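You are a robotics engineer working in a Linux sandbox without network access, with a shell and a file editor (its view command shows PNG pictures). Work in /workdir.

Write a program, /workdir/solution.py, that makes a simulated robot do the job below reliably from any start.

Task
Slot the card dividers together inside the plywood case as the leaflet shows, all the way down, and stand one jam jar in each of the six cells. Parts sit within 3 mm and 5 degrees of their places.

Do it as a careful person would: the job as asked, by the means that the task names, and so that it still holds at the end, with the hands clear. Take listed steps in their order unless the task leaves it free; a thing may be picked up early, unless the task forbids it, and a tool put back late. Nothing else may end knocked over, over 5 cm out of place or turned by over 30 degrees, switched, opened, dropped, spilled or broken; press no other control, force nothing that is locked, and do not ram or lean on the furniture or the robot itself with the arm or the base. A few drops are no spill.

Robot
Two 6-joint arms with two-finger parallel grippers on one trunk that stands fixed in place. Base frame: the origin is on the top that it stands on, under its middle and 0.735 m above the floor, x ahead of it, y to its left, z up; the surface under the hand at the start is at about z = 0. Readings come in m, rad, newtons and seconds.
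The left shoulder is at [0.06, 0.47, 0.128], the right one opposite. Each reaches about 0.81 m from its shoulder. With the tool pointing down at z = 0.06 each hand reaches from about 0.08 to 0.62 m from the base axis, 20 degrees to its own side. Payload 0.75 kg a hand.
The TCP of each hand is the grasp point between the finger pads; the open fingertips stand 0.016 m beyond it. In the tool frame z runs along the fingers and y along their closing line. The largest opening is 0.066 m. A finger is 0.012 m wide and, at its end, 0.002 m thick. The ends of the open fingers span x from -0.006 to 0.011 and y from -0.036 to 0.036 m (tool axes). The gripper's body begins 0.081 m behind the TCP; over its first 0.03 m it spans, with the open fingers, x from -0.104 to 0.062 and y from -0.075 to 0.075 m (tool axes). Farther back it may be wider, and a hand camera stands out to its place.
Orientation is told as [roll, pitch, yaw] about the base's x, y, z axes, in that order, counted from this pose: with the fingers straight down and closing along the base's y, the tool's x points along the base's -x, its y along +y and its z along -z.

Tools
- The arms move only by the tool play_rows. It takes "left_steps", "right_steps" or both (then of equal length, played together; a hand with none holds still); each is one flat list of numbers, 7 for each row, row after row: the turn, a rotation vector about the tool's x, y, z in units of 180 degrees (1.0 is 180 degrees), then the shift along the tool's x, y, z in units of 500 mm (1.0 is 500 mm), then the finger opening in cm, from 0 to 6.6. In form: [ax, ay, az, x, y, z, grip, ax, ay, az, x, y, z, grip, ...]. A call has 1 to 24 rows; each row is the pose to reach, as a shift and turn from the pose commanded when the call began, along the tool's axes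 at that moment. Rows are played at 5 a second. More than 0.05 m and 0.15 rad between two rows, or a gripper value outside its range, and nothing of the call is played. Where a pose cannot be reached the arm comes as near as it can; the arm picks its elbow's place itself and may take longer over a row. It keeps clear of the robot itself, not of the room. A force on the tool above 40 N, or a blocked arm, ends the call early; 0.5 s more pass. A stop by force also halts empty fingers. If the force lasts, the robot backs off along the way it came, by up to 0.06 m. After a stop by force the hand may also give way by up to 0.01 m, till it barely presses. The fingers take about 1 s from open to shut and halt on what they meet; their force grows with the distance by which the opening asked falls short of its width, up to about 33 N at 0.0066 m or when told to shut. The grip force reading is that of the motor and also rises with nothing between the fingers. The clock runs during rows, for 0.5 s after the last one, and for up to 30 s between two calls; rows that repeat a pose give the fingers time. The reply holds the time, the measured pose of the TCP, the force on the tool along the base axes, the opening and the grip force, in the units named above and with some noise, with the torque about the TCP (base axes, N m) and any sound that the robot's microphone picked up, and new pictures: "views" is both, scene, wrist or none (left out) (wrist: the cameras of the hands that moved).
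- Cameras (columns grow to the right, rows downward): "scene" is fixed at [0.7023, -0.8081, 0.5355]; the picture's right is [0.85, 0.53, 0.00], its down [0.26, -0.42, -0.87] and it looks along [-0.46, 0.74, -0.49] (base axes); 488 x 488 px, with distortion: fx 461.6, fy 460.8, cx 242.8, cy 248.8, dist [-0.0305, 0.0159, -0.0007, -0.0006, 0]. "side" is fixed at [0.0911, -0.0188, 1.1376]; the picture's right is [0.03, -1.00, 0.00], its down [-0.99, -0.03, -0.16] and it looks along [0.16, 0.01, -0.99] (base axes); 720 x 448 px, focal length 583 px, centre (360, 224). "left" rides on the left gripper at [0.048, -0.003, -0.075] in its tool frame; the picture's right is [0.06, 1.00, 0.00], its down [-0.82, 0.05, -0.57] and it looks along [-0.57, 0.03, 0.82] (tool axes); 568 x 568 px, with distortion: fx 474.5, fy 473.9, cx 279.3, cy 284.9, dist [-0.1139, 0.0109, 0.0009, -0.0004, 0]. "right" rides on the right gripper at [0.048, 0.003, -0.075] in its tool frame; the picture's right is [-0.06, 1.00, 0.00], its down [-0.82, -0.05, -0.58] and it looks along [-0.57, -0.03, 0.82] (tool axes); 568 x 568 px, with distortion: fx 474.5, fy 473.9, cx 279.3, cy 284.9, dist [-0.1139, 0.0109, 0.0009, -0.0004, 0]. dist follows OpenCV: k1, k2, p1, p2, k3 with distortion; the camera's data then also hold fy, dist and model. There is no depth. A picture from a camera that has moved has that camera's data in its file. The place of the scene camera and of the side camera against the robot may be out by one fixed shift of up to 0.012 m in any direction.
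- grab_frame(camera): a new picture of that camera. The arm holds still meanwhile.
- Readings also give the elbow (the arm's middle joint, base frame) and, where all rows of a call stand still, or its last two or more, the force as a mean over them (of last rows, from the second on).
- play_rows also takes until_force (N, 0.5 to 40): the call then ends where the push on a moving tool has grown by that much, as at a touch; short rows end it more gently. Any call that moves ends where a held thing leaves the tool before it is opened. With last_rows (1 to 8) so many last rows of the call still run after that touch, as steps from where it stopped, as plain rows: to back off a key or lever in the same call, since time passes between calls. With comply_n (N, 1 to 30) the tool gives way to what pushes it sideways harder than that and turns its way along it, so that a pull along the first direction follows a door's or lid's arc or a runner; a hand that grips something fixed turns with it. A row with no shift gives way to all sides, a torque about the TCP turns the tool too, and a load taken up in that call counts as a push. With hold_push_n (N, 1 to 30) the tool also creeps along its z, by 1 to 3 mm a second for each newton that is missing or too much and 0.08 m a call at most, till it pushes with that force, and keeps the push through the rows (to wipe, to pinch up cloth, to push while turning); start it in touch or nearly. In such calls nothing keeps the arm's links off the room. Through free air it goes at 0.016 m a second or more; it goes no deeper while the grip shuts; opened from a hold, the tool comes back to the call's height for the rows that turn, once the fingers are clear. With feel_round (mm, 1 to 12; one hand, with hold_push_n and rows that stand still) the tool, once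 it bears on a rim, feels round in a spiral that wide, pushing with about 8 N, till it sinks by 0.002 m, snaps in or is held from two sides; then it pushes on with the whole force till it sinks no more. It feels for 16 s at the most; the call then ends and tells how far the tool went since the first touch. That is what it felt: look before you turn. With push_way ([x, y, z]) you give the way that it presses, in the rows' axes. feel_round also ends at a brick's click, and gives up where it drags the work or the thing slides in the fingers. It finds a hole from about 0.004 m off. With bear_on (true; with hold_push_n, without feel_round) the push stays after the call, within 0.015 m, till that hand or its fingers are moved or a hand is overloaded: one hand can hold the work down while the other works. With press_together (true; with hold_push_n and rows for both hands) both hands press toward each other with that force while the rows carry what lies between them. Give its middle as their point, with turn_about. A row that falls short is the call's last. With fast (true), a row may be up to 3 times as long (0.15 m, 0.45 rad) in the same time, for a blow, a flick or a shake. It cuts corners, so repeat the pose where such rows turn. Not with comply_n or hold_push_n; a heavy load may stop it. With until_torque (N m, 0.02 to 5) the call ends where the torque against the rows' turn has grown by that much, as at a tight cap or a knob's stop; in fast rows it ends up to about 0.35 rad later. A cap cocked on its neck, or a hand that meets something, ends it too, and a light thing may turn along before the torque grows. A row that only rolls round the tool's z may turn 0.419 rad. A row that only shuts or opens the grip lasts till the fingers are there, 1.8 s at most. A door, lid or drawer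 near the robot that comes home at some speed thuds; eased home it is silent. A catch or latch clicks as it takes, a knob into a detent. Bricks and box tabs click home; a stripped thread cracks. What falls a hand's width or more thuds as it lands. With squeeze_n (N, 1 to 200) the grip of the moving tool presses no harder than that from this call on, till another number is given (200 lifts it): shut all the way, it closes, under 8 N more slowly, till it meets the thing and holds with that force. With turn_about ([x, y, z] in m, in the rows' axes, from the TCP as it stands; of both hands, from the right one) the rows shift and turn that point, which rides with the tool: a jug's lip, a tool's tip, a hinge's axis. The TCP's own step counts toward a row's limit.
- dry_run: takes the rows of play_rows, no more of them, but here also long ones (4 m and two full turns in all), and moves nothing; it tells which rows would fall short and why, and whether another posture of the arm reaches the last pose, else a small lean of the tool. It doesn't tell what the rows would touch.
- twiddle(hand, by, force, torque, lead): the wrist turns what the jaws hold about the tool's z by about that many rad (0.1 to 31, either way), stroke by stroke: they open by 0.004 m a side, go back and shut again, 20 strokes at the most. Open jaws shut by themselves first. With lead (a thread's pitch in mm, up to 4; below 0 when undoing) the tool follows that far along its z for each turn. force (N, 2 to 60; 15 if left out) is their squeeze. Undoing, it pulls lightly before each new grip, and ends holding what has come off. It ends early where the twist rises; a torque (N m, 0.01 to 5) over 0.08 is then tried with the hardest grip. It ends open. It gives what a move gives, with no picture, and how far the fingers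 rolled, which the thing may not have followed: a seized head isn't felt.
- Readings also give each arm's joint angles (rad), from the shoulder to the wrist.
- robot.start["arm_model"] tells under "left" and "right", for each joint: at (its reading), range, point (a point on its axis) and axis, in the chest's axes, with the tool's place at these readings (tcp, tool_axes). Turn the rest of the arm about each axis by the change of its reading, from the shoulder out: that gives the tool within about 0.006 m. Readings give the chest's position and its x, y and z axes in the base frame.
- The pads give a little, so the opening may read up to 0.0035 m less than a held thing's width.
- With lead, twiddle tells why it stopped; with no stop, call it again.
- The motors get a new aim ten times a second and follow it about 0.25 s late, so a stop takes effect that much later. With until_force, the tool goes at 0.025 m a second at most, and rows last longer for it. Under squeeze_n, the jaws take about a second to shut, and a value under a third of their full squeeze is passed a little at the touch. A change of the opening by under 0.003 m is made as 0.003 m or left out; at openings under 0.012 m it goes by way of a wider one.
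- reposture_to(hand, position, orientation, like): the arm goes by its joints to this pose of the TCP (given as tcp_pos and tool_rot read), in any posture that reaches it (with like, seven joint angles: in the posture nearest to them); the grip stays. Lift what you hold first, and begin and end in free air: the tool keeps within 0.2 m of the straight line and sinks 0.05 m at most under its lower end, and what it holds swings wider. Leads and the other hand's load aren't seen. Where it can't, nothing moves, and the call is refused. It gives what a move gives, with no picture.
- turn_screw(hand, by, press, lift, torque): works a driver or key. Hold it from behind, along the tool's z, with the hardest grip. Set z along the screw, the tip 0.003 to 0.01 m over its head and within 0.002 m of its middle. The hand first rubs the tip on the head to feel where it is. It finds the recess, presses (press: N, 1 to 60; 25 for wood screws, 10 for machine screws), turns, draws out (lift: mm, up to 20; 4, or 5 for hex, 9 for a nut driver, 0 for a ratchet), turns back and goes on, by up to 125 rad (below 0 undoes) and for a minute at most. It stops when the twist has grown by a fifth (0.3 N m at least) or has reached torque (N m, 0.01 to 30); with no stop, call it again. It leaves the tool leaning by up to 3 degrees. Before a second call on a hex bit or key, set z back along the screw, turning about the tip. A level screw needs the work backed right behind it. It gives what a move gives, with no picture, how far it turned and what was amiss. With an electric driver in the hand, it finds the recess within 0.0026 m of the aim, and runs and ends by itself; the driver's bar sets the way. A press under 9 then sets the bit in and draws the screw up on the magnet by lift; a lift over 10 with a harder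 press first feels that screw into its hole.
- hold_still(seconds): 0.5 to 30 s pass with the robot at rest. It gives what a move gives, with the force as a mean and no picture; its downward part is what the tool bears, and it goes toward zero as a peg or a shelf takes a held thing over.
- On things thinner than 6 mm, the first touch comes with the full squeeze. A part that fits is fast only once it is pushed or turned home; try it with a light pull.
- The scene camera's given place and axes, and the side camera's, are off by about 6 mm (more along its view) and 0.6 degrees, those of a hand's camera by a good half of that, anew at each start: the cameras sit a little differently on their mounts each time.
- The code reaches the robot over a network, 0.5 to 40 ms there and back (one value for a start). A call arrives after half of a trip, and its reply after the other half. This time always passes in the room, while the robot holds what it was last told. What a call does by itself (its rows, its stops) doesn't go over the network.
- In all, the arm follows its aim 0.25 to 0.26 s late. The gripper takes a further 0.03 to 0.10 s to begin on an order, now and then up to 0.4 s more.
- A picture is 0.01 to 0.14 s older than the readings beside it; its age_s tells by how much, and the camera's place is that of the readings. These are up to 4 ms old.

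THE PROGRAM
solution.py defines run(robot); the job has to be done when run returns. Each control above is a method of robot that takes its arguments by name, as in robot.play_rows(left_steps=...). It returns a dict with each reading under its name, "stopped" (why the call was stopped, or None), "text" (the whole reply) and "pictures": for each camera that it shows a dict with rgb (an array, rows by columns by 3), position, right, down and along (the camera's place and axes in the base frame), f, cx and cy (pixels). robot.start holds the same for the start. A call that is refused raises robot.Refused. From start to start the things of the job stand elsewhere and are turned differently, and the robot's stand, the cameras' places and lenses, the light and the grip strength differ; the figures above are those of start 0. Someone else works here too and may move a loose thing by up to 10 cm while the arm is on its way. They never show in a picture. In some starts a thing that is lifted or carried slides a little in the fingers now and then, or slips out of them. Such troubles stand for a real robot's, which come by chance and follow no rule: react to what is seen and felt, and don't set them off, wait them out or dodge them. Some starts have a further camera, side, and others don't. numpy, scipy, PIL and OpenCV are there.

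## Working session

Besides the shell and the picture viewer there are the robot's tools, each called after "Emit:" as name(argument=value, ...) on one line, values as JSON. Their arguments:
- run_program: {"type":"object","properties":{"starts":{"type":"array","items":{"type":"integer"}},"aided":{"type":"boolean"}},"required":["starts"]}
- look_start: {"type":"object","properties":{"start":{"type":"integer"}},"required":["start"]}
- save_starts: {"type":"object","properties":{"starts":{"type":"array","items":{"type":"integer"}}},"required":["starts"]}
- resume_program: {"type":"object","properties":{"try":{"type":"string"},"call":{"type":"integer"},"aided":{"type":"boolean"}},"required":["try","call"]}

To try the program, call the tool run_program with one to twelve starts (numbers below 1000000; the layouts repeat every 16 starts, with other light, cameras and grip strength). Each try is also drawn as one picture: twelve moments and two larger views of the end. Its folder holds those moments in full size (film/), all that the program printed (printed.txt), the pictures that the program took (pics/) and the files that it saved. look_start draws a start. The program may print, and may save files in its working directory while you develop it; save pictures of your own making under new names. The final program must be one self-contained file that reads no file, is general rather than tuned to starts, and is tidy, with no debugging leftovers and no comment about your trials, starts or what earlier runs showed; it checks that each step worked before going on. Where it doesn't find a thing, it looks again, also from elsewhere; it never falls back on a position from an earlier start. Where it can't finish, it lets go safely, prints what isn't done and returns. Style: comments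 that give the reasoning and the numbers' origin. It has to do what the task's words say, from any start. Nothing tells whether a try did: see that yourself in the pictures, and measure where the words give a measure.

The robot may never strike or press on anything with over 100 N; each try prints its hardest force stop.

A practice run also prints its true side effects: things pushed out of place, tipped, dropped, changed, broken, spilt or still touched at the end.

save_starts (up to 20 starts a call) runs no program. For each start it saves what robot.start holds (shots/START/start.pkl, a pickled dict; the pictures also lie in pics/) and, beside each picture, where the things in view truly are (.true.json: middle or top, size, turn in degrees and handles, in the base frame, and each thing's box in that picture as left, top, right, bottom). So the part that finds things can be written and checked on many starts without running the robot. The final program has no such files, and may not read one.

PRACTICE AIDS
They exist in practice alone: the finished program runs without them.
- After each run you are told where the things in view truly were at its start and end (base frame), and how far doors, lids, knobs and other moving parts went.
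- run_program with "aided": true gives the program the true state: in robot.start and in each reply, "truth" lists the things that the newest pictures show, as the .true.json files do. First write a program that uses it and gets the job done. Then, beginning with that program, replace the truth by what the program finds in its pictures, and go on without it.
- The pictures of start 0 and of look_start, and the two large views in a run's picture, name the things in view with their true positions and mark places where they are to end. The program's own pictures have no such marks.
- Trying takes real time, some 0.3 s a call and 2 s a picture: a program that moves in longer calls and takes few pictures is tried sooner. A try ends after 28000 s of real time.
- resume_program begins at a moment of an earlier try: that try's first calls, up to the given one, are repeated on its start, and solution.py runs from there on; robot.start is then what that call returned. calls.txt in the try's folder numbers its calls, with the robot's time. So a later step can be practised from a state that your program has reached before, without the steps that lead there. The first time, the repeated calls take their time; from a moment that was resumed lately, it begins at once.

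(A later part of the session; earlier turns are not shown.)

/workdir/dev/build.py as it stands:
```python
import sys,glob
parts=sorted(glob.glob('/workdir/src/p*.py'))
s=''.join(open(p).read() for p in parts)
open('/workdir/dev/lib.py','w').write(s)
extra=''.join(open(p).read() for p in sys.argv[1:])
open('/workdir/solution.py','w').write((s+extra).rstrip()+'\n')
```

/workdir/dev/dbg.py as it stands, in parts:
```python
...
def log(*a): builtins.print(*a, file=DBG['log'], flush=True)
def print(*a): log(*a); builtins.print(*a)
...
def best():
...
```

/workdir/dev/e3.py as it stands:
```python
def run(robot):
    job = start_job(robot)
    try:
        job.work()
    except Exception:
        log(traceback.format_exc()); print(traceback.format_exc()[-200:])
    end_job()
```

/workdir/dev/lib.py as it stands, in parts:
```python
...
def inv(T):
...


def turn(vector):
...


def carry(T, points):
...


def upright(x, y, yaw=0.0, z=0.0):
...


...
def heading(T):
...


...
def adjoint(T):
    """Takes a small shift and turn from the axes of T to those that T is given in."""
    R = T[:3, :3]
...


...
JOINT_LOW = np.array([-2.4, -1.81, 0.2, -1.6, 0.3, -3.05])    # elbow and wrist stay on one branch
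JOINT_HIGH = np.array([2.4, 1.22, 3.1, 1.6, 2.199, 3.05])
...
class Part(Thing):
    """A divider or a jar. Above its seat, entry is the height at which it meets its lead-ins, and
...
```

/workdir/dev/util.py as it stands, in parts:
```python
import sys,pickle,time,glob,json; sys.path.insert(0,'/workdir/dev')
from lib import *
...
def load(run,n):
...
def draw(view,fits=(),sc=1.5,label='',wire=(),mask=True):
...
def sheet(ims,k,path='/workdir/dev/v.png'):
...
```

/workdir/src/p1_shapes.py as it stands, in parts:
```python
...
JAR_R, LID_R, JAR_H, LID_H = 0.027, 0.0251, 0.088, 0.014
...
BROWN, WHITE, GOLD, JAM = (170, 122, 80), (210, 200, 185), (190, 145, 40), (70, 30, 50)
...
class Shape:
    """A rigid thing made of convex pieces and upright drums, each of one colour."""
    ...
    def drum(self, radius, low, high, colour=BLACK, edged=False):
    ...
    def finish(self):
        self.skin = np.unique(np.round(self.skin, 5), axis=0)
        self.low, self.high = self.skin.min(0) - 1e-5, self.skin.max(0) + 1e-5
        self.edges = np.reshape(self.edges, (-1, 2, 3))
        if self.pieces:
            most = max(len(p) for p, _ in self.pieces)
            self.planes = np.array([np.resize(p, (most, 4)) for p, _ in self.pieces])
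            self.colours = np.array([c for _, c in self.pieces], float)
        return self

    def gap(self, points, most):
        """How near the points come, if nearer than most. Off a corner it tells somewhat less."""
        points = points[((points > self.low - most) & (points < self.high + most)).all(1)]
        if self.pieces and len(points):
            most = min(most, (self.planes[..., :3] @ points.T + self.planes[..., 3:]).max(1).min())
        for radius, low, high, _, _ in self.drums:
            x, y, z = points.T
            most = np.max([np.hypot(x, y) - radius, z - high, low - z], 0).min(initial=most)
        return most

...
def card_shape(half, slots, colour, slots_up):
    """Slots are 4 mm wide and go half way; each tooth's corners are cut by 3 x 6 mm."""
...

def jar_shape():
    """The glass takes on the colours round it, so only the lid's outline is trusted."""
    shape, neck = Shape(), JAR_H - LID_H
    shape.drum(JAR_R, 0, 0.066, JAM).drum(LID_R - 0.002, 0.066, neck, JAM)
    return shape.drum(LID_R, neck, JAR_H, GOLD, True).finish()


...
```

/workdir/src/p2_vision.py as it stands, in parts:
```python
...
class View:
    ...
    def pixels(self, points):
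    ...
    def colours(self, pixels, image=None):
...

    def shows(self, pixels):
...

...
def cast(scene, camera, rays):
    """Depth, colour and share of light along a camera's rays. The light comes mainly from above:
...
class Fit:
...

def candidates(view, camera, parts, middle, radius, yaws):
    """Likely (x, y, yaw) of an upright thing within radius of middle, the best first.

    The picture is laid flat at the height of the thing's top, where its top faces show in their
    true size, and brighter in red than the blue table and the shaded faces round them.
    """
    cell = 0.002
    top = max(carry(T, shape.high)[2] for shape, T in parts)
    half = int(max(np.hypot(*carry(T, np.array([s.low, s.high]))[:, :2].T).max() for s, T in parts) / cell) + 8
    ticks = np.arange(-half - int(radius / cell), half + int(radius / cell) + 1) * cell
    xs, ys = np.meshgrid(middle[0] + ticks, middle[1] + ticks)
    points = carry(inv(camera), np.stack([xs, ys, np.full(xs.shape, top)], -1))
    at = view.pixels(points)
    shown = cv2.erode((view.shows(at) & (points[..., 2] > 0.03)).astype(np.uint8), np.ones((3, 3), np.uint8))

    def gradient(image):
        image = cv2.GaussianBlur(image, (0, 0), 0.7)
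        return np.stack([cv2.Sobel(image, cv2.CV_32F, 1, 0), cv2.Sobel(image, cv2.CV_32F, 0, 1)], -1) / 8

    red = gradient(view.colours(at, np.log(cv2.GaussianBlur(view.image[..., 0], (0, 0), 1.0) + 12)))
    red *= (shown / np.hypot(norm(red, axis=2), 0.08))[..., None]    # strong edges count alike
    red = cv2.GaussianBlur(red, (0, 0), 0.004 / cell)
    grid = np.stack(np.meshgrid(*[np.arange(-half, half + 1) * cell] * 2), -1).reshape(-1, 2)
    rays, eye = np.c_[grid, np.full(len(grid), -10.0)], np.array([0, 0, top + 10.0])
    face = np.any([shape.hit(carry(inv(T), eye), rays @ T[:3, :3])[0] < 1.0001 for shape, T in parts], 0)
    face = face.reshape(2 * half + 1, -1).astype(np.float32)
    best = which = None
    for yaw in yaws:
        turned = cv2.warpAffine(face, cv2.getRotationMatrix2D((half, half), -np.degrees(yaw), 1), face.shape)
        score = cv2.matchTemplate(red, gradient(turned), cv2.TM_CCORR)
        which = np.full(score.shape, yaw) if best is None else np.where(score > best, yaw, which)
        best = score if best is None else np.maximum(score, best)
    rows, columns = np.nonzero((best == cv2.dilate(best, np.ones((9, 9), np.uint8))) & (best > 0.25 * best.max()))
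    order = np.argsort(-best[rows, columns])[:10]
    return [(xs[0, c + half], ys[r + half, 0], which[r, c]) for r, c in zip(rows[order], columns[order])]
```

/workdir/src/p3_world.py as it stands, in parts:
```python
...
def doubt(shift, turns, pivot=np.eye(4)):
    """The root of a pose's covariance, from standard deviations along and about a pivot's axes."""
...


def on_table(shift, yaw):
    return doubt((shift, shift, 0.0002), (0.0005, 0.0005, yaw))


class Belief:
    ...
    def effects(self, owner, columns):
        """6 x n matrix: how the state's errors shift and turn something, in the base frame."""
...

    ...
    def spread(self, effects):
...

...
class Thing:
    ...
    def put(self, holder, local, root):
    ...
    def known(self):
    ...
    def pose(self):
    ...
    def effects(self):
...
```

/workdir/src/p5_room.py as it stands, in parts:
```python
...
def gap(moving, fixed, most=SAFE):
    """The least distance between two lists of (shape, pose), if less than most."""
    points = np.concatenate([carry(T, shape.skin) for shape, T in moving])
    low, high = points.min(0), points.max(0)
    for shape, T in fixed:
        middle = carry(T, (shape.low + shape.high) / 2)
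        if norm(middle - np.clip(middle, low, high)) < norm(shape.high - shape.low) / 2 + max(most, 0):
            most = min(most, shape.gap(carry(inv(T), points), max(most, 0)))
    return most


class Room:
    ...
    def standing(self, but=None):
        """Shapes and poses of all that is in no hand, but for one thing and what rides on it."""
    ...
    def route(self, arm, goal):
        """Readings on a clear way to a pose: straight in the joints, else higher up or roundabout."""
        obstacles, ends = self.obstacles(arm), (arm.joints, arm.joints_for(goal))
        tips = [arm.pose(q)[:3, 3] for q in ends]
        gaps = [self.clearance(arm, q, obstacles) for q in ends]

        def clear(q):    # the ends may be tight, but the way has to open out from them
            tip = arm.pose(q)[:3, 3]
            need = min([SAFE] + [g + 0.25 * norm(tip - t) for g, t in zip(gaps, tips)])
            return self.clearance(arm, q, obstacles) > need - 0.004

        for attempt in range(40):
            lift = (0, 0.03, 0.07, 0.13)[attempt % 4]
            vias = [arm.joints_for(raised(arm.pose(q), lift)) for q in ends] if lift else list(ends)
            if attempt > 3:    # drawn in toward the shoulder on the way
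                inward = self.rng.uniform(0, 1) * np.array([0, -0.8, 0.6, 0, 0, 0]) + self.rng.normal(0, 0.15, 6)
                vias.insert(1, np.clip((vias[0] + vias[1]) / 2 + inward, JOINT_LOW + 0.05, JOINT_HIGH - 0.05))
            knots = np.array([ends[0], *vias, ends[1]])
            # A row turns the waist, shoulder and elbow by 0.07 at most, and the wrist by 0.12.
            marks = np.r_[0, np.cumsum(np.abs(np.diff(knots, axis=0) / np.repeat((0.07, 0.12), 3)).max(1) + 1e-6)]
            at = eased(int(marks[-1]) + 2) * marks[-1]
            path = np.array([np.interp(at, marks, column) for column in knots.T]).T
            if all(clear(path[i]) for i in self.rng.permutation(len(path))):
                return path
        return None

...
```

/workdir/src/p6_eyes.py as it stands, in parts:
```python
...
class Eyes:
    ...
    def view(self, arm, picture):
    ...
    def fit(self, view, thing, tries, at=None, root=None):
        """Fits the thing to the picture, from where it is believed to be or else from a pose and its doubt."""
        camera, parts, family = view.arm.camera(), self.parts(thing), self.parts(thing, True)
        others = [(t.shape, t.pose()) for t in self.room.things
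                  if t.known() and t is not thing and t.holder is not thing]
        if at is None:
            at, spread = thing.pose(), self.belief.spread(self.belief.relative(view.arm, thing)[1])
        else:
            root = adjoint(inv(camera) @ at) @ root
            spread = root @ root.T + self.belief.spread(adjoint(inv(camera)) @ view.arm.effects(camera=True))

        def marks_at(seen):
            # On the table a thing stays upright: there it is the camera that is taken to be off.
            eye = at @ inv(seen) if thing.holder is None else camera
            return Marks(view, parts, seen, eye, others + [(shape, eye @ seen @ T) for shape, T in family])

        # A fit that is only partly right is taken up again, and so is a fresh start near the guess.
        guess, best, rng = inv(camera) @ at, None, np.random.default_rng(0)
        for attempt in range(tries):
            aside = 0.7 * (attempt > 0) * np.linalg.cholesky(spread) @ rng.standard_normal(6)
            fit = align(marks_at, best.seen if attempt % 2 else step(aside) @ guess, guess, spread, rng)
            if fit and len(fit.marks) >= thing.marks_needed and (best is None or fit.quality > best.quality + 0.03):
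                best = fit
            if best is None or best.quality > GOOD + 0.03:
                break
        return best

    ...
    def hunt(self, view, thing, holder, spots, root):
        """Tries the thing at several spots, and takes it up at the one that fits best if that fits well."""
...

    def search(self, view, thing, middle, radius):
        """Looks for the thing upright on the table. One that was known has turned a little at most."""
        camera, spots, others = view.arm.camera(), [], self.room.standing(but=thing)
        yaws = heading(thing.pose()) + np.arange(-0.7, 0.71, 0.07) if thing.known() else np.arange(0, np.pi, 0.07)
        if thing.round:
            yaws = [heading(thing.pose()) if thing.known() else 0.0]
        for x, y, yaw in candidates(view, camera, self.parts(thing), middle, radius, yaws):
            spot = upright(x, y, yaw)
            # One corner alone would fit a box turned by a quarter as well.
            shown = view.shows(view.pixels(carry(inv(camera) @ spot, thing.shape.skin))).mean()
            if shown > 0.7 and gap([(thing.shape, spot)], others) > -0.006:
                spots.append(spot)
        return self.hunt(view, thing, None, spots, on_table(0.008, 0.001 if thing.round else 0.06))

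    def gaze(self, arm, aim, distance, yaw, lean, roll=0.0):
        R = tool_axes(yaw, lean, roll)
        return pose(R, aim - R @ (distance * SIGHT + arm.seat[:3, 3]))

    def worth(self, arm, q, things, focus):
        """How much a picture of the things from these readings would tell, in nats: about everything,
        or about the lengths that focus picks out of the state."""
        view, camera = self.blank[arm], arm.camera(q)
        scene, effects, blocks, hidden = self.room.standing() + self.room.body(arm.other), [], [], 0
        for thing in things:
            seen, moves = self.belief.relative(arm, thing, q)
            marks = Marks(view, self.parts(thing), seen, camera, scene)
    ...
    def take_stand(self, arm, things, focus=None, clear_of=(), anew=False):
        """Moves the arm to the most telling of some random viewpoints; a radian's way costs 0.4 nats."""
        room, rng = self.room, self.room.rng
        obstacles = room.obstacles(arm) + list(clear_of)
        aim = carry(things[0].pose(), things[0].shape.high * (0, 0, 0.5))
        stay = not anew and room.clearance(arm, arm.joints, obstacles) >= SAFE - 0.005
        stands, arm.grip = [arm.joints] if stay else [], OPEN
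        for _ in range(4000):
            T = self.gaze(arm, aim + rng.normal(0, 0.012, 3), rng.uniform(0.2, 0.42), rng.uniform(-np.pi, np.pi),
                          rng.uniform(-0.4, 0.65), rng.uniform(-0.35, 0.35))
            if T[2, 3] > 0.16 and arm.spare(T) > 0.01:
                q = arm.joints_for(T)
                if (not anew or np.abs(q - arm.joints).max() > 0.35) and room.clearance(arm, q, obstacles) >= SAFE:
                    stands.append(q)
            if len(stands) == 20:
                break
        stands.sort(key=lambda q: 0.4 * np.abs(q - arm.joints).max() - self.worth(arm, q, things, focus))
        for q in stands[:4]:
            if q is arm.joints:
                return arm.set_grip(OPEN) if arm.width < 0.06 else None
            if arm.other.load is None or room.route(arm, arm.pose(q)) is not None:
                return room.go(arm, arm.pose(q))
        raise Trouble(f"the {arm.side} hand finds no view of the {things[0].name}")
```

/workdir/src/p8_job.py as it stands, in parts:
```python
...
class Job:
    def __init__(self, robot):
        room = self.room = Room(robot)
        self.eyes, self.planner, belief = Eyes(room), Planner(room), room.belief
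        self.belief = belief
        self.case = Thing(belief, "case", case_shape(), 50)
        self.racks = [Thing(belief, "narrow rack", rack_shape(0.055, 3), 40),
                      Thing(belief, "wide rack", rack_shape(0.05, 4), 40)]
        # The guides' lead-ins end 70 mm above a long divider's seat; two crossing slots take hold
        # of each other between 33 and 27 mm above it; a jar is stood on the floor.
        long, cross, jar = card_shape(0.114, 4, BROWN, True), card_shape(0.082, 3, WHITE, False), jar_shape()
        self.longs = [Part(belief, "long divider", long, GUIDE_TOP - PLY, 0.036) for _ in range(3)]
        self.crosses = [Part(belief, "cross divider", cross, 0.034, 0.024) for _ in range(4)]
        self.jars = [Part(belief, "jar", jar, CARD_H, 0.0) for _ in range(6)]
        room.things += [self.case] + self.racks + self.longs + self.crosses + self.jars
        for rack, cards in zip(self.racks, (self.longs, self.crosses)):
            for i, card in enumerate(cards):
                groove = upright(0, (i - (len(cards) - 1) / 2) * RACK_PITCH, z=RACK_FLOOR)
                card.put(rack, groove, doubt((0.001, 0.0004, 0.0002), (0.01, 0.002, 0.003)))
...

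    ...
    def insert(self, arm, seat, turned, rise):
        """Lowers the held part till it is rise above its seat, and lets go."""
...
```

```bash
cd /workdir; cp -r src /tmp/src_bak_010; python3 - <<'E'
def sub(p,*pairs):
    s=open(p).read()
    for a,b in zip(pairs[::2],pairs[1::2]):
        assert s.count(a)==1,(p,a,s.count(a)); s=s.replace(a,b)
    open(p,'w').write(s)
sub('src/p1_shapes.py','''def jar_shape():
    """The glass takes on the colours round it, so only the lid's outline is trusted."""
    shape, neck = Shape(), JAR_H - LID_H
    shape.drum(JAR_R, 0, 0.066, JAM).drum(LID_R - 0.002, 0.066, neck, JAM)
    return shape.drum(LID_R, neck, JAR_H, GOLD, True).finish()
''','''def jar_shape(fallen):
    """The glass takes on the colours round it, so the lid's outline alone is trusted. That doesn't
    tell which way a fallen jar lies, which takes the straight part of its body too."""
    shape, neck = Shape(), JAR_H - LID_H
    shape.drum(JAR_R, 0, 0.058 if fallen else 0.066, JAM, fallen).drum(LID_R - 0.002, 0.058, neck, JAM)
    return shape.drum(LID_R, neck, JAR_H, GOLD, True).finish()


JAR, FALLEN_JAR = jar_shape(False), jar_shape(True)
LYING = pose(turn(np.pi / 2 * Y), (-JAR_H / 2, 0, JAR_R))    # a jar on its side, from the spot under its middle


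def lies(T):
    return T[2, 2] < 0.5
''')
sub('src/p2_vision.py','''def candidates(view, camera, parts, middle, radius, yaws):
    """Likely (x, y, yaw) of an upright thing within radius of middle, the best first.

    The picture is laid flat at the height of the thing's top, where its top faces show in their
    true size, and brighter in red than the blue table and the shaded faces round them.
    """
    cell = 0.002
    top = max(carry(T, shape.high)[2] for shape, T in parts)
    half = int(max(np.hypot(*carry(T, np.array([s.low, s.high]))[:, :2].T).max() for s, T in parts) / cell) + 8
''','''def candidates(view, camera, parts, middle, radius, yaws):
    """Likely spots of a thing on the table within radius of middle, the best first.

    The picture is laid flat at the height of the thing's top, where its top faces show in their
    true size, and brighter in red than the blue table and the shaded faces round them.
    A fallen jar is widest at its axis, and stands out by being redder than blue.
    """
    cell, points = 0.002, np.concatenate([carry(T, shape.skin) for shape, T in parts])
    top, tint = (JAR_R, (1, 0, -1)) if lies(parts[0][1]) else (points[:, 2].max(), (1, 0, 0))
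    half = int(np.hypot(*points[:, :2].T).max() / cell) + 8
''','''    red = gradient(view.colours(at, np.log(cv2.GaussianBlur(view.image[..., 0], (0, 0), 1.0) + 12)))
''','''    red = gradient(view.colours(at, np.log(cv2.GaussianBlur(view.image, (0, 0), 1.0) + 12) @ np.float32(tint)))
''','''    return [(xs[0, c + half], ys[r + half, 0], which[r, c]) for r, c in zip(rows[order], columns[order])]
''','''    return [upright(xs[0, c + half], ys[r + half, 0], which[r, c]) for r, c in zip(rows[order], columns[order])]
''')
sub('src/p3_world.py','''def on_table(shift, yaw):
    return doubt((shift, shift, 0.0002), (0.0005, 0.0005, yaw))
''','''def on_table(shift, yaw, T=np.eye(4)):
    """The doubt of something that rests on a level surface in the pose T."""
    return doubt((shift, shift, 0.0002), (0.0005, 0.0005, yaw), pose(T[:3, :3].T))
''')
sub('src/p5_room.py','''        for attempt in range(40):
''','''        for attempt in range(200):
''','''                vias.insert(1, np.clip((vias[0] + vias[1]) / 2 + inward, JOINT_LOW + 0.05, JOINT_HIGH - 0.05))
''','''                between = vias[0] + self.rng.uniform(0.1, 0.9) * (vias[1] - vias[0])
                vias.insert(1, np.clip(between + inward, JOINT_LOW + 0.05, JOINT_HIGH - 0.05))
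''')
sub('src/p6_eyes.py','''            spread = root @ root.T + self.belief.spread(adjoint(inv(camera)) @ view.arm.effects(camera=True))
''','''            spread = root @ root.T + self.belief.spread(adjoint(inv(camera)) @ view.arm.effects(camera=True))
        if thing.round and lies(at):
            parts = family = [(FALLEN_JAR, np.eye(4))]
''','''        """Looks for the thing upright on the table. One that was known has turned a little at most."""
        camera, spots, others = view.arm.camera(), [], self.room.standing(but=thing)
        yaws = heading(thing.pose()) + np.arange(-0.7, 0.71, 0.07) if thing.known() else np.arange(0, np.pi, 0.07)
        if thing.round:
            yaws = [heading(thing.pose()) if thing.known() else 0.0]
        for x, y, yaw in candidates(view, camera, self.parts(thing), middle, radius, yaws):
            spot = upright(x, y, yaw)
            # One corner alone would fit a box turned by a quarter as well.
            shown = view.shows(view.pixels(carry(inv(camera) @ spot, thing.shape.skin))).mean()
            if shown > 0.7 and gap([(thing.shape, spot)], others) > -0.006:
                spots.append(spot)
        return self.hunt(view, thing, None, spots, on_table(0.008, 0.001 if thing.round else 0.06))
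''','''        """Looks for the thing on the table. One that was known has turned a little at most."""
        camera, others, any_way = view.arm.camera(), self.room.standing(but=thing), np.arange(0, np.pi, 0.07)

        def likely(spot):    # one corner alone would fit a box turned by a quarter as well
            shown = view.shows(view.pixels(carry(inv(camera) @ spot, thing.shape.skin))).mean()
            inside = any(shape.spans(carry(inv(T) @ spot, thing.shape.middle)) for shape, T in others)
            return shown > 0.7 and not inside and gap([(thing.shape, spot)], others) > -0.006

        yaws = any_way[:1] if thing.round else any_way
        if thing.known():
            yaws = heading(thing.pose()) + (yaws if thing.round else np.arange(-0.7, 0.71, 0.07))
        spots = candidates(view, camera, self.parts(thing), middle, radius, yaws)
        found = self.hunt(view, thing, None, list(filter(likely, spots)), on_table(0.008, 0.001 if thing.round else 0.06))
        if thing.round and not found:
            spots = [spot @ upright(0, 0, flip) @ LYING for flip in (0, np.pi)
                     for spot in candidates(view, camera, [(JAR, LYING)], middle, radius, any_way)]
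            found = self.hunt(view, thing, None, list(filter(likely, spots)), on_table(0.006, 0.1, LYING))
        return found
''','''        aim = carry(things[0].pose(), things[0].shape.high * (0, 0, 0.5))
''','''        aim = carry(things[0].pose(), things[0].shape.middle)
''')
sub('src/p1_shapes.py','''        self.edges = np.reshape(self.edges, (-1, 2, 3))
''','''        self.middle = (self.low + self.high) / 2
        self.edges = np.reshape(self.edges, (-1, 2, 3))
''','''    def gap(self, points, most):
''','''    def spans(self, points, margin=0.0):
        """Which points lie within a margin of the box round it."""
        return ((points > self.low - margin) & (points < self.high + margin)).all(-1)

    def gap(self, points, most):
''','''        points = points[((points > self.low - most) & (points < self.high + most)).all(1)]
''','''        points = points[self.spans(points, most)]
''')
sub('src/p5_room.py','''        middle = carry(T, (shape.low + shape.high) / 2)
''','''        middle = carry(T, shape.middle)
''')
sub('src/p8_job.py','''        long, cross, jar = card_shape(0.114, 4, BROWN, True), card_shape(0.082, 3, WHITE, False), jar_shape()
''','''        long, cross = card_shape(0.114, 4, BROWN, True), card_shape(0.082, 3, WHITE, False)
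''','''Part(belief, "jar", jar,''','''Part(belief, "jar", JAR,''')
E
python3 dev/build.py dev/dbg.py dev/e3.py
cat > dev/t37.py <<'E'
# search for jars, upright or lying, in saved pictures; compare with the truth
import sys; sys.path.insert(0,'/workdir/dev')
from util import *
ims=[]; res=[]
for run in sys.argv[1].split(','):
  for n in range(int(sys.argv[2]),int(sys.argv[3]),int(sys.argv[4])):
    try: job,view=load(run,n)
    except Exception: break
    if not job.case.known() or view.arm.width<.06: continue
    cam=view.arm.camera(); d=cam[:3,2]; mid=(cam[:3,3]+d*(cam[2,3]-.05)/-d[2])[:2]
    for j in job.jars: j.put(None,None,np.zeros((6,6)))
    T=[t for t in view.truth if 'jam' in t['name']]; out=[]; got=set(); t0=time.time(); fs=[]
    for j in job.jars:
        if not job.eyes.search(view,j,mid,.24): break
        c=carry(j.pose(),j.shape.middle); k=min(range(len(T)),key=lambda k:norm(T[k]['centre']-c)); e=norm(T[k]['centre']-c)*1000; got.add(k)
        f=job.eyes.fit(view,j,1); bad=e>15 or lies(j.pose())!=(T[k]['tilt']>30)
        if lies(j.pose()) or bad: out.append('%s%s %.0fmm q%.2f n%d h%.0f/%.0f'%('BAD ' if bad else '','L' if lies(j.pose()) else 'U',e,f.quality if f else 0,len(f.marks) if f else 0,np.degrees(np.arctan2(j.pose()[1,2],j.pose()[0,2])),T[k]['yaw'])); fs.append(f); res.append('bad' if bad else 'ok')
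    for k,t in enumerate(T):
        p=carry(inv(cam),np.array(t['centre'])); u=view.pixels(p)
        if t['tilt']>30 and k not in got and view.shows(u) and norm(t['centre'][:2]-mid)<.22: out.append('MISS d%.2f'%p[2]); res.append('miss')
    if out:
        if any(o.startswith(('BAD','MISS')) for o in out): print(run[-2:],n,'%.1fs'%(time.time()-t0),' | '.join(out)); ims.append(draw(view,fs,.7,'%s %d'%(run[-1],n)))
        elif len(res)<8: print(run[-2:],n,' | '.join(out))
print({k:res.count(k) for k in set(res)})
if ims: sheet(ims[:12],4)
E
python3 dev/t37.py 011_start0,011_start3,011_start8,011_start9 28 70 1
```

```text
t0 39 L 2mm q0.68 n35 h141/-129
t0 40 0.6s MISS d0.52
t0 41 0.8s MISS d0.43
t0 42 1.0s MISS d0.22
t0 43 0.8s MISS d0.24
t0 44 0.9s MISS d0.22
t0 45 1.6s L 2mm q0.70 n41 h141/-129 | MISS d0.37
t0 46 0.6s MISS d0.44 | MISS d0.51
t0 47 1.4s L 2mm q0.57 n34 h141/-129 | MISS d0.45
t0 48 0.9s MISS d0.22
t0 52 0.9s MISS d0.44 | MISS d0.51
t0 58 1.4s BAD L 142mm q0.33 n18 h-103/45
t3 31 1.6s BAD L 97mm q0.00 n0 h101/-102
t3 40 0.7s MISS d0.45
t3 41 0.7s MISS d0.43
t3 42 1.4s BAD L 44mm q0.56 n29 h58/159 | MISS d0.48
t3 43 1.0s MISS d0.22
t3 44 0.9s MISS d0.24
t3 45 0.9s MISS d0.22
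t3 46 0.8s MISS d0.54
t3 47 0.8s MISS d0.50
t3 48 0.9s MISS d0.52
t3 52 0.8s MISS d0.59
t3 57 0.9s MISS d0.52
t8 29 0.9s MISS d0.45
t8 30 0.9s MISS d0.47
t8 31 1.0s MISS d0.37
t8 32 0.9s MISS d0.21
t8 35 0.7s MISS d0.48
t8 36 0.7s MISS d0.41
t8 37 0.7s MISS d0.53
t8 38 0.9s MISS d0.24
t8 39 0.9s MISS d0.22
t8 40 0.8s MISS d0.53 | MISS d0.59
t8 41 1.1s MISS d0.53
t8 42 0.9s MISS d0.48 | MISS d0.63
t8 45 0.9s MISS d0.53
t8 46 0.8s MISS d0.46
t8 48 1.0s MISS d0.29
t8 49 1.0s MISS d0.26
t8 50 0.7s MISS d0.59
t8 51 0.7s MISS d0.60 | MISS d0.60
t8 53 1.2s MISS d0.28
t8 54 1.2s MISS d0.25
t8 55 0.9s MISS d0.49 | MISS d0.41
t8 56 0.7s MISS d0.53
t8 57 0.7s MISS d0.58 | MISS d0.42
t9 38 0.9s MISS d0.50
t9 39 0.8s MISS d0.42
t9 40 0.8s MISS d0.23
t9 43 0.9s MISS d0.45
t9 44 0.8s MISS d0.44
t9 45 1.0s MISS d0.48
t9 46 1.1s MISS d0.23
t9 47 0.9s MISS d0.22
t9 48 0.8s MISS d0.19
t9 49 1.0s MISS d0.44 | MISS d0.42
t9 50 0.7s MISS d0.45 | MISS d0.54
t9 51 0.9s MISS d0.54 | MISS d0.42
t9 52 0.9s MISS d0.22
t9 53 0.8s MISS d0.27
t9 54 0.9s MISS d0.24
t9 55 0.7s MISS d0.59 | MISS d0.45 | MISS d0.53
t9 56 2.5s L 3mm q0.77 n44 h165/-107 | L 4mm q0.70 n40 h135/-138 | MISS d0.52 | MISS d0.46
t9 57 1.2s BAD L 274mm q0.00 n0 h-172/-107
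t9 58 0.9s MISS d0.27 | MISS d0.23
t9 61 0.7s MISS d0.54
t9 62 0.6s MISS d0.57
t9 63 0.7s MISS d0.47
{'miss': 79, 'bad': 4, 'ok': 7}
```

```bash
cd /workdir; cat > dev/t38.py <<'E'
import sys; sys.path.insert(0,'/workdir/dev')
from util import *
ims=[]
for a in sys.argv[1:]:
    run,n=a.split(':'); job,view=load('011_start'+run,int(n)); j=job.jars[0]; cam=view.arm.camera()
    for x in job.jars: x.put(None,None,np.zeros((6,6)))
    for t in view.truth:
        p=carry(inv(cam),np.array(t['centre'])); u=view.pixels(p)
        if 'jam' in t['name'] and t['tilt']>30 and view.shows(u):
            fs=[job.eyes.fit(view,j,3,upright(*t['centre'][:2],np.radians(t['yaw']+s))@LYING,on_table(.006,.1,LYING)) for s in (90,-90)]
            f=max((f for f in fs if f),key=lambda f:f.quality,default=None); sc=340/(.12*474/p[2])
            im=np.rot90(draw(view,[f],sc,mask=False),2); im=cv2.getRectSubPix(np.ascontiguousarray(im),(340,340),tuple(map(float,u*sc)))
            c=candidates(view,cam,[(JAR,LYING)],t['centre'][:2],.15,np.arange(0,np.pi,.07)); k=int(np.argmin([norm(s[:2,3]-t['centre'][:2]) for s in c]))
            cv2.putText(im,'%s q%.2f n%d c%d %.0fmm %.0f'%(a,f.quality if f else 0,len(f.marks) if f else 0,k,1000*norm(c[k][:2,3]-t['centre'][:2]),(np.degrees(heading(c[k]))-t['yaw'])%180-90),(5,20),0,.5,(255,0,255),1); ims.append(im)
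sheet(ims[:12],4)
E
python3 dev/t38.py 0:41 0:42 0:48 3:41 3:44 3:45 8:29 8:32 8:36 9:43 9:46 9:47
```

```text
(no output)
```

View /workdir/dev/v.png

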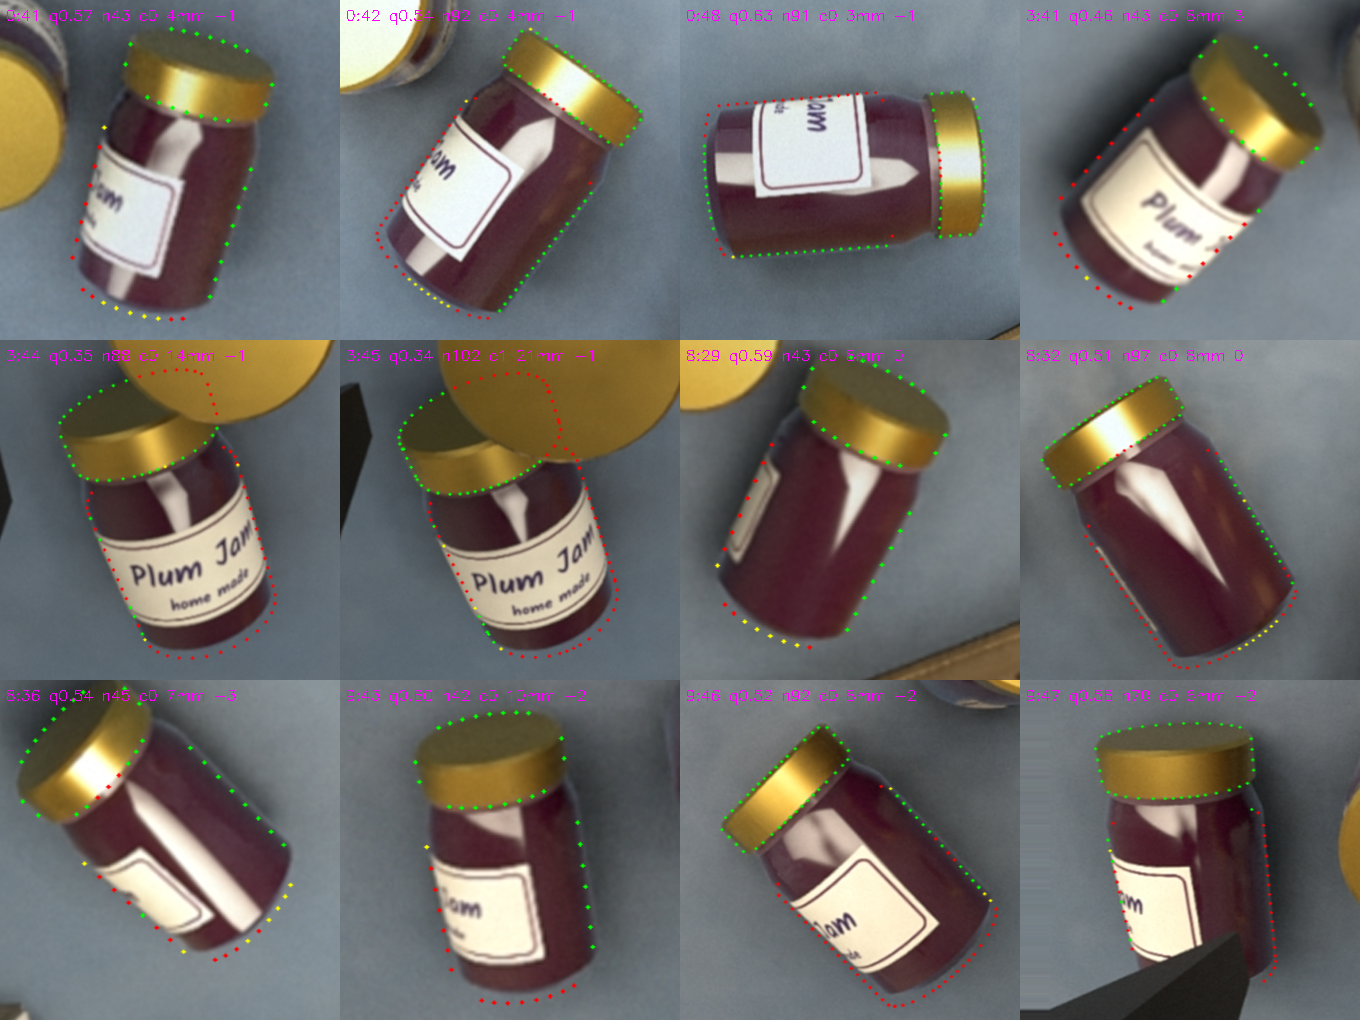

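```bash
cd /workdir; python3 - <<'E'
def sub(p,*pairs):
    s=open(p).read()
    for a,b in zip(pairs[::2],pairs[1::2]):
        assert s.count(a)==1,(p,a,s.count(a)); s=s.replace(a,b)
    open(p,'w').write(s)
s=open('src/p1_shapes.py').read()
a=s.index('def jar_shape'); b=s.index('LYING =')
s=s[:a]+'''def jar_shape(*body):
    shape, neck = Shape().drum(*body), JAR_H - LID_H
    return shape.drum(LID_R - 0.002, 0.058, neck, JAM).drum(LID_R, neck, JAR_H, GOLD, True).finish()


# The glass takes on the colours round it, so the lid's outline alone is trusted. Which way
# a fallen jar lies shows in the outline of the jam, inside the glass.
JAR, FALLEN_JAR = jar_shape(JAR_R, 0, 0.066, JAM), jar_shape(0.025, 0.003, 0.058, JAM, True)
'''+s[b:]
open('src/p1_shapes.py','w').write(s)
E
python3 dev/build.py dev/dbg.py dev/e3.py; python3 dev/t38.py 0:41 0:42 0:48 3:41 3:44 3:45 8:29 8:32 8:36 9:43 9:46 9:47; cp dev/v.png dev/v2.png;  python3 dev/t37.py 011_start0,011_start3,011_start8,011_start9 28 70 1
```

```text
t0 39 0.6s MISS d0.47
t0 40 0.6s MISS d0.52
t0 41 L 2mm q0.80 n41 h141/-129
t0 42 L 3mm q0.71 n84 h141/-129
t0 43 0.7s MISS d0.24
t0 44 L 4mm q0.79 n60 h142/-129
t0 45 1.4s L 2mm q0.79 n49 h-129/141 | MISS d0.46
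t0 46 1.1s L 2mm q0.74 n40 h-128/141 | MISS d0.51
t0 48 0.8s MISS d0.22
t0 52 1.5s L 3mm q0.76 n34 h142/-129 | MISS d0.44
t0 58 1.3s BAD L 140mm q0.00 n0 h-105/45
t3 31 1.5s BAD L 98mm q0.00 n0 h103/-102
t3 40 0.7s MISS d0.45
t3 41 0.7s MISS d0.43
t3 42 1.9s BAD L 45mm q0.58 n28 h59/159 | L 4mm q0.72 n33 h-120/151
t3 43 0.9s MISS d0.22
t3 44 0.9s MISS d0.24
t3 45 0.9s MISS d0.22
t3 48 0.9s MISS d0.52
t3 52 0.7s MISS d0.59
t3 57 0.9s MISS d0.52
t8 30 0.9s MISS d0.47
t8 39 0.9s MISS d0.22
t8 40 1.3s L 7mm q0.78 n33 h-149/-58 | MISS d0.59
t8 41 1.0s MISS d0.53
t8 42 1.4s L 8mm q0.92 n36 h-149/-58 | MISS d0.63
t8 48 1.0s MISS d0.29
t8 49 1.0s MISS d0.26
t8 50 0.7s MISS d0.59
t8 51 0.7s MISS d0.60 | MISS d0.60
t8 53 1.2s MISS d0.28
t8 54 1.1s MISS d0.25
t8 55 1.4s L 7mm q0.79 n30 h-149/-58 | MISS d0.41
t8 56 0.7s MISS d0.53
t8 57 1.2s L 6mm q0.75 n48 h159/-110 | MISS d0.58
t9 37 0.8s MISS d0.40
t9 47 1.0s MISS d0.22
t9 48 0.9s MISS d0.19
t9 49 1.8s L 4mm q0.82 n42 h-166/104 | MISS d0.42
t9 50 1.3s L 6mm q0.81 n39 h-165/104 | MISS d0.54
t9 53 0.9s MISS d0.27
t9 54 1.0s MISS d0.24
t9 55 0.8s MISS d0.59 | MISS d0.45 | MISS d0.53
t9 56 3.7s L 5mm q0.90 n46 h163/-107 | L 5mm q0.82 n36 h134/-138 | L 7mm q0.79 n31 h-167/104 | MISS d0.46
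t9 57 1.3s BAD L 276mm q0.00 n0 h-170/-107
t9 58 1.0s MISS d0.27 | MISS d0.23
t9 61 0.8s MISS d0.54
t9 62 0.7s MISS d0.57
t9 63 0.8s MISS d0.47
{'bad': 4, 'ok': 42, 'miss': 46}
```

View /workdir/dev/v2.png

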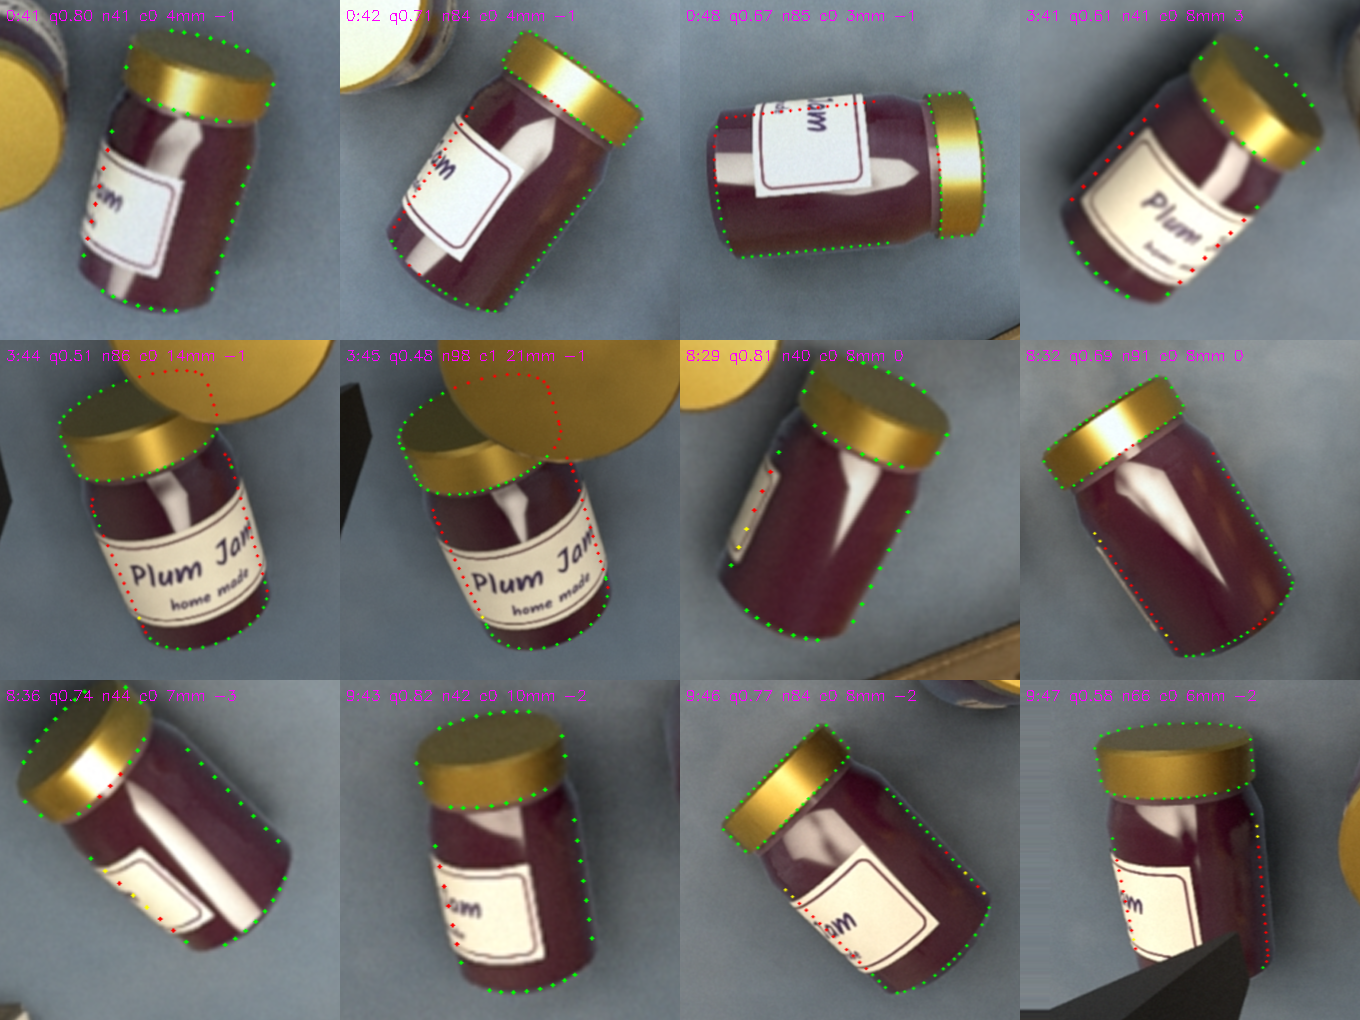

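```bash
cd /workdir; python3 - <<'E'
s=open('src/p1_shapes.py').read()
a=s.index('def jar_shape'); b=s.index('LYING =')
s=s[:a]+'''def jar_shape(fallen):
    """The glass takes on the colours round it, so the lid's outline alone is trusted. Which way
    a fallen jar lies shows in the outline of the jam, 2 mm inside the glass and below the label."""
    shape, neck = Shape(), JAR_H - LID_H
    if fallen:
        shape.drum(0.025, 0.003, 0.012, JAM, True).drum(0.025, 0.012, 0.066, JAM)
    else:
        shape.drum(JAR_R, 0, 0.066, JAM)
    return shape.drum(LID_R - 0.002, 0.066, neck, JAM).drum(LID_R, neck, JAR_H, GOLD, True).finish()


JAR, FALLEN_JAR = jar_shape(False), jar_shape(True)
'''+s[b:]
open('src/p1_shapes.py','w').write(s)
E
python3 dev/build.py dev/dbg.py dev/e3.py; sed -i 's/ims.append(draw(view,fs,.7,/ims.insert(0 if any(o.startswith("BAD") for o in out) else len(ims),draw(view,fs,.65,wire=[(j.shape,j.pose()) for j in job.jars if j.known() and lies(j.pose())],label=/' dev/t37.py; python3 dev/t37.py 011_start0,011_start3,011_start8,011_start9 28 70 1 | grep -v "^t. .. ....\? MISS d0.[5-9].$"
```

```text
t0 39 0.7s MISS d0.47
t0 41 L 2mm q0.90 n27 h141/-129
t0 42 L 2mm q0.81 n59 h141/-129
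t0 43 L 3mm q0.81 n39 h141/-129
t0 44 L 3mm q0.85 n38 h142/-129
t0 45 1.5s L 1mm q0.89 n33 h-129/141 | MISS d0.46
t0 46 1.2s L 2mm q0.83 n26 h-128/141 | MISS d0.51
t0 52 1.7s L 3mm q0.84 n22 h141/-129 | MISS d0.44
t3 42 1.9s BAD L 44mm q0.55 n28 h59/159 | L 3mm q0.88 n23 h-119/151
t3 45 1.0s MISS d0.22
t8 30 0.9s MISS d0.47
t8 39 0.9s MISS d0.22
t8 40 1.3s L 8mm q0.85 n23 h-149/-58 | MISS d0.59
t8 42 1.4s L 8mm q0.90 n26 h-149/-58 | MISS d0.63
t8 49 1.0s MISS d0.26
t8 51 0.6s MISS d0.60 | MISS d0.60
t8 53 1.1s MISS d0.28
t8 54 1.2s MISS d0.25
t8 55 1.4s L 8mm q0.83 n21 h-149/-58 | MISS d0.41
t8 57 1.2s L 6mm q0.78 n34 h158/-110 | MISS d0.58
t9 48 0.9s MISS d0.19
t9 49 1.8s L 4mm q0.91 n30 h-166/104 | MISS d0.42
t9 50 1.4s L 6mm q0.90 n27 h-166/104 | MISS d0.54
t9 52 2.7s BAD L 68mm q0.93 n40 h14/104 | L 6mm q0.93 n55 h-166/104
t9 55 0.7s MISS d0.59 | MISS d0.45 | MISS d0.53
t9 56 3.5s L 5mm q0.89 n24 h134/-138 | L 7mm q0.83 n21 h-167/104 | L 5mm q0.87 n35 h164/-107 | MISS d0.46
t9 58 1.9s L 5mm q0.76 n47 h-166/104 | MISS d0.23
t9 63 0.8s MISS d0.47
{'ok': 57, 'bad': 2, 'miss': 33}
```

View /workdir/dev/v.png

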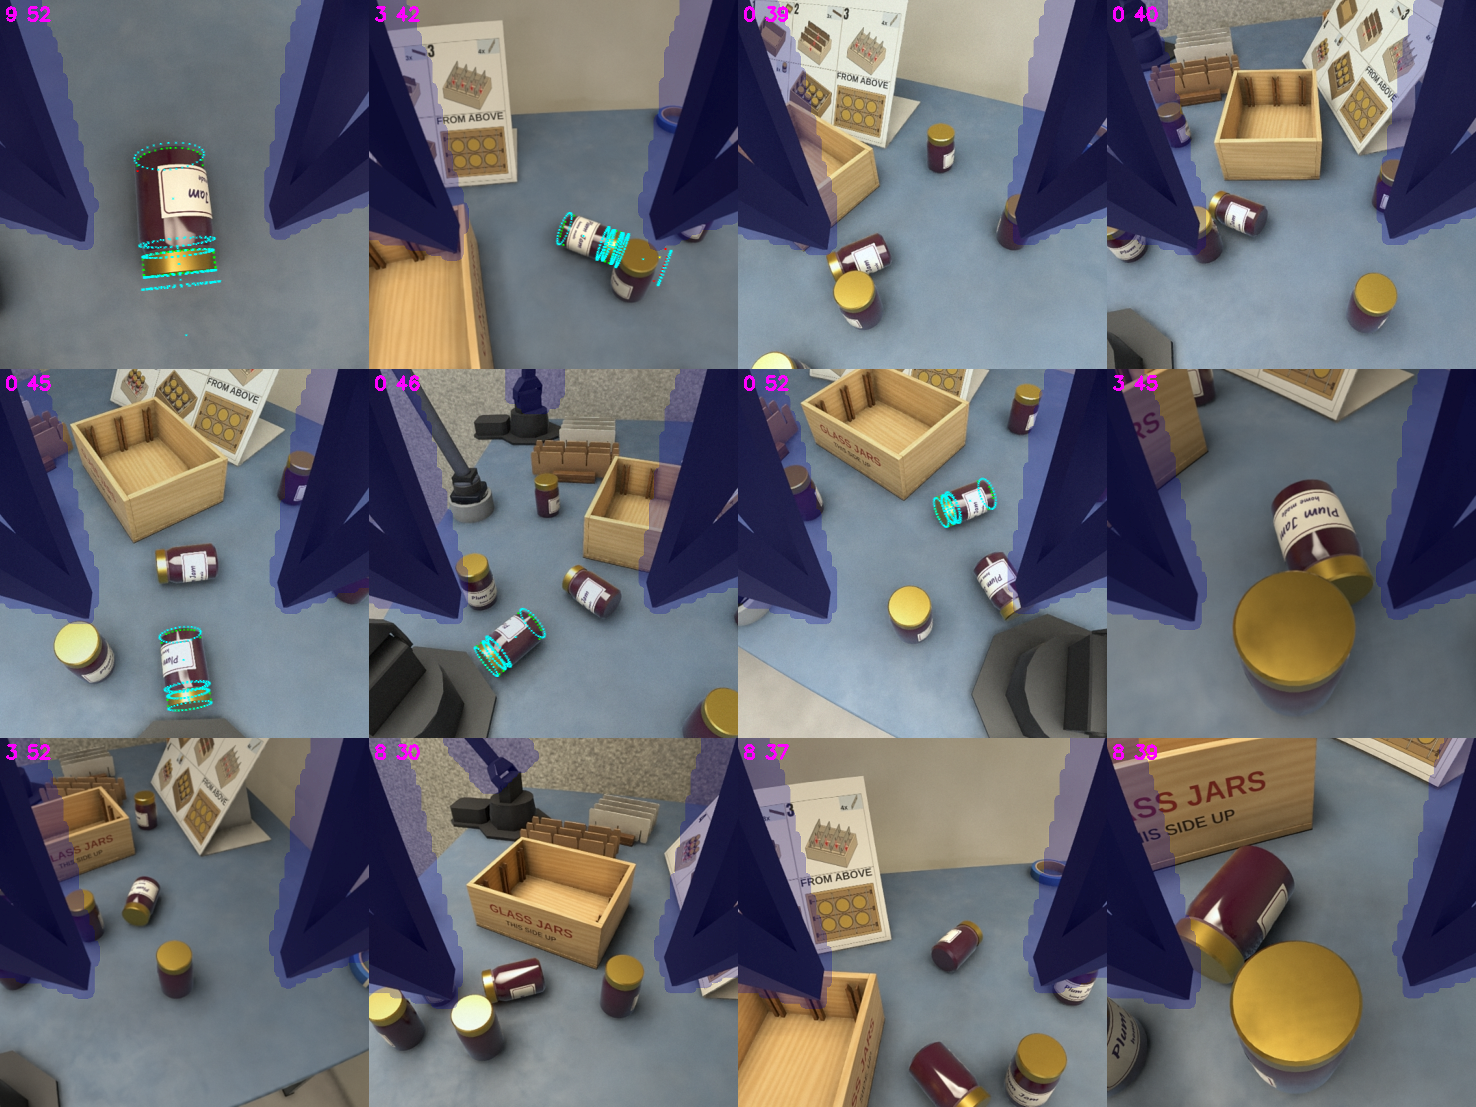

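```bash
cd /workdir; python3 - <<'E'
def sub(p,*pairs):
    s=open(p).read()
    for a,b in zip(pairs[::2],pairs[1::2]):
        assert s.count(a)==1,(p,a,s.count(a)); s=s.replace(a,b)
    open(p,'w').write(s)
sub('src/p2_vision.py',"np.argsort(-best[rows, columns])[:10]","np.argsort(-best[rows, columns])[:50]")
s=open('src/p6_eyes.py').read()
a=s.index('    def search('); b=s.index('    def gaze(')
s=s[:a]+'''    def search(self, view, thing, middle, radius):
        """Looks for the thing on the table. One that was known has turned a little at most."""
        camera, others, any_way = view.arm.camera(), self.room.standing(but=thing), np.arange(0, np.pi, 0.07)

        def likely(spot):
            # One corner alone would fit a box turned by a quarter, and a lid alone a jar lying the other way.
            points = carry(inv(camera) @ spot, thing.ends if lies(spot) else thing.shape.skin)
            shown = view.shows(view.pixels(points)) & (not lies(spot) or cast(others, camera, points)[0] > 1)
            inside = any(shape.spans(carry(inv(T) @ spot, thing.shape.middle)) for shape, T in others)
            return shown.mean() > 0.7 and not inside and gap([(thing.shape, spot)], others) > -0.006

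        def among(spots, shift, yaw, stance=np.eye(4)):
            spots = list(itertools.islice(filter(likely, (spot @ stance for spot in spots)), 8))
            return self.hunt(view, thing, None, spots, on_table(shift, yaw, stance))

        if not thing.round:
            yaws = heading(thing.pose()) + np.arange(-0.7, 0.71, 0.07) if thing.known() else any_way
            return among(candidates(view, camera, self.parts(thing), middle, radius, yaws), 0.008, 0.06)
        yaws = [heading(thing.pose()) if thing.known() else 0.0]
        if among(candidates(view, camera, self.parts(thing), middle, radius, yaws), 0.008, 0.001):
            return True
        fallen = candidates(view, camera, [(JAR, LYING)], middle, radius, any_way)
        return among((spot @ upright(0, 0, flip) for spot in fallen for flip in (0, np.pi)), 0.006, 0.1, LYING)

'''+s[b:]
open('src/p6_eyes.py','w').write(s)
E
python3 dev/build.py dev/dbg.py dev/e3.py; python3 dev/t37.py 011_start0,011_start3,011_start8,011_start9 28 70 1 | grep -v "^t. .. ....\? MISS d0.[5-9].$"
```

```text
t0 39 0.5s MISS d0.47
t0 41 L 2mm q0.90 n27 h141/-129
t0 42 L 2mm q0.81 n59 h141/-129
t0 43 L 3mm q0.81 n39 h141/-129
t0 44 L 3mm q0.85 n38 h142/-129
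t0 45 1.1s L 1mm q0.89 n33 h-129/141 | MISS d0.46
t0 46 0.8s L 2mm q0.83 n26 h-128/141 | MISS d0.51
t0 52 1.1s L 3mm q0.84 n22 h141/-129 | MISS d0.44
t3 45 0.8s MISS d0.22
t8 30 1.1s MISS d0.47
t8 39 0.9s MISS d0.22
t8 40 1.3s L 8mm q0.85 n23 h-149/-58 | MISS d0.59
t8 42 1.2s L 8mm q0.90 n26 h-149/-58 | MISS d0.63
t8 48 0.8s MISS d0.29
t8 49 0.8s MISS d0.26
t8 51 0.5s MISS d0.60 | MISS d0.60
t8 53 1.2s MISS d0.28
t8 54 1.2s MISS d0.25
t8 55 1.0s MISS d0.49 | MISS d0.41
t8 57 1.0s L 6mm q0.78 n34 h158/-110 | MISS d0.58
t9 47 0.7s MISS d0.22
t9 48 0.7s MISS d0.19
t9 50 0.8s L 6mm q0.90 n27 h-166/104 | MISS d0.54
t9 55 0.4s MISS d0.59 | MISS d0.45 | MISS d0.53
t9 56 2.6s L 5mm q0.89 n24 h134/-138 | L 7mm q0.83 n21 h-167/104 | L 5mm q0.87 n35 h164/-107 | MISS d0.46
t9 58 1.2s L 5mm q0.76 n47 h-166/104 | MISS d0.23
t9 63 0.5s MISS d0.47
{'ok': 53, 'miss': 37}
```

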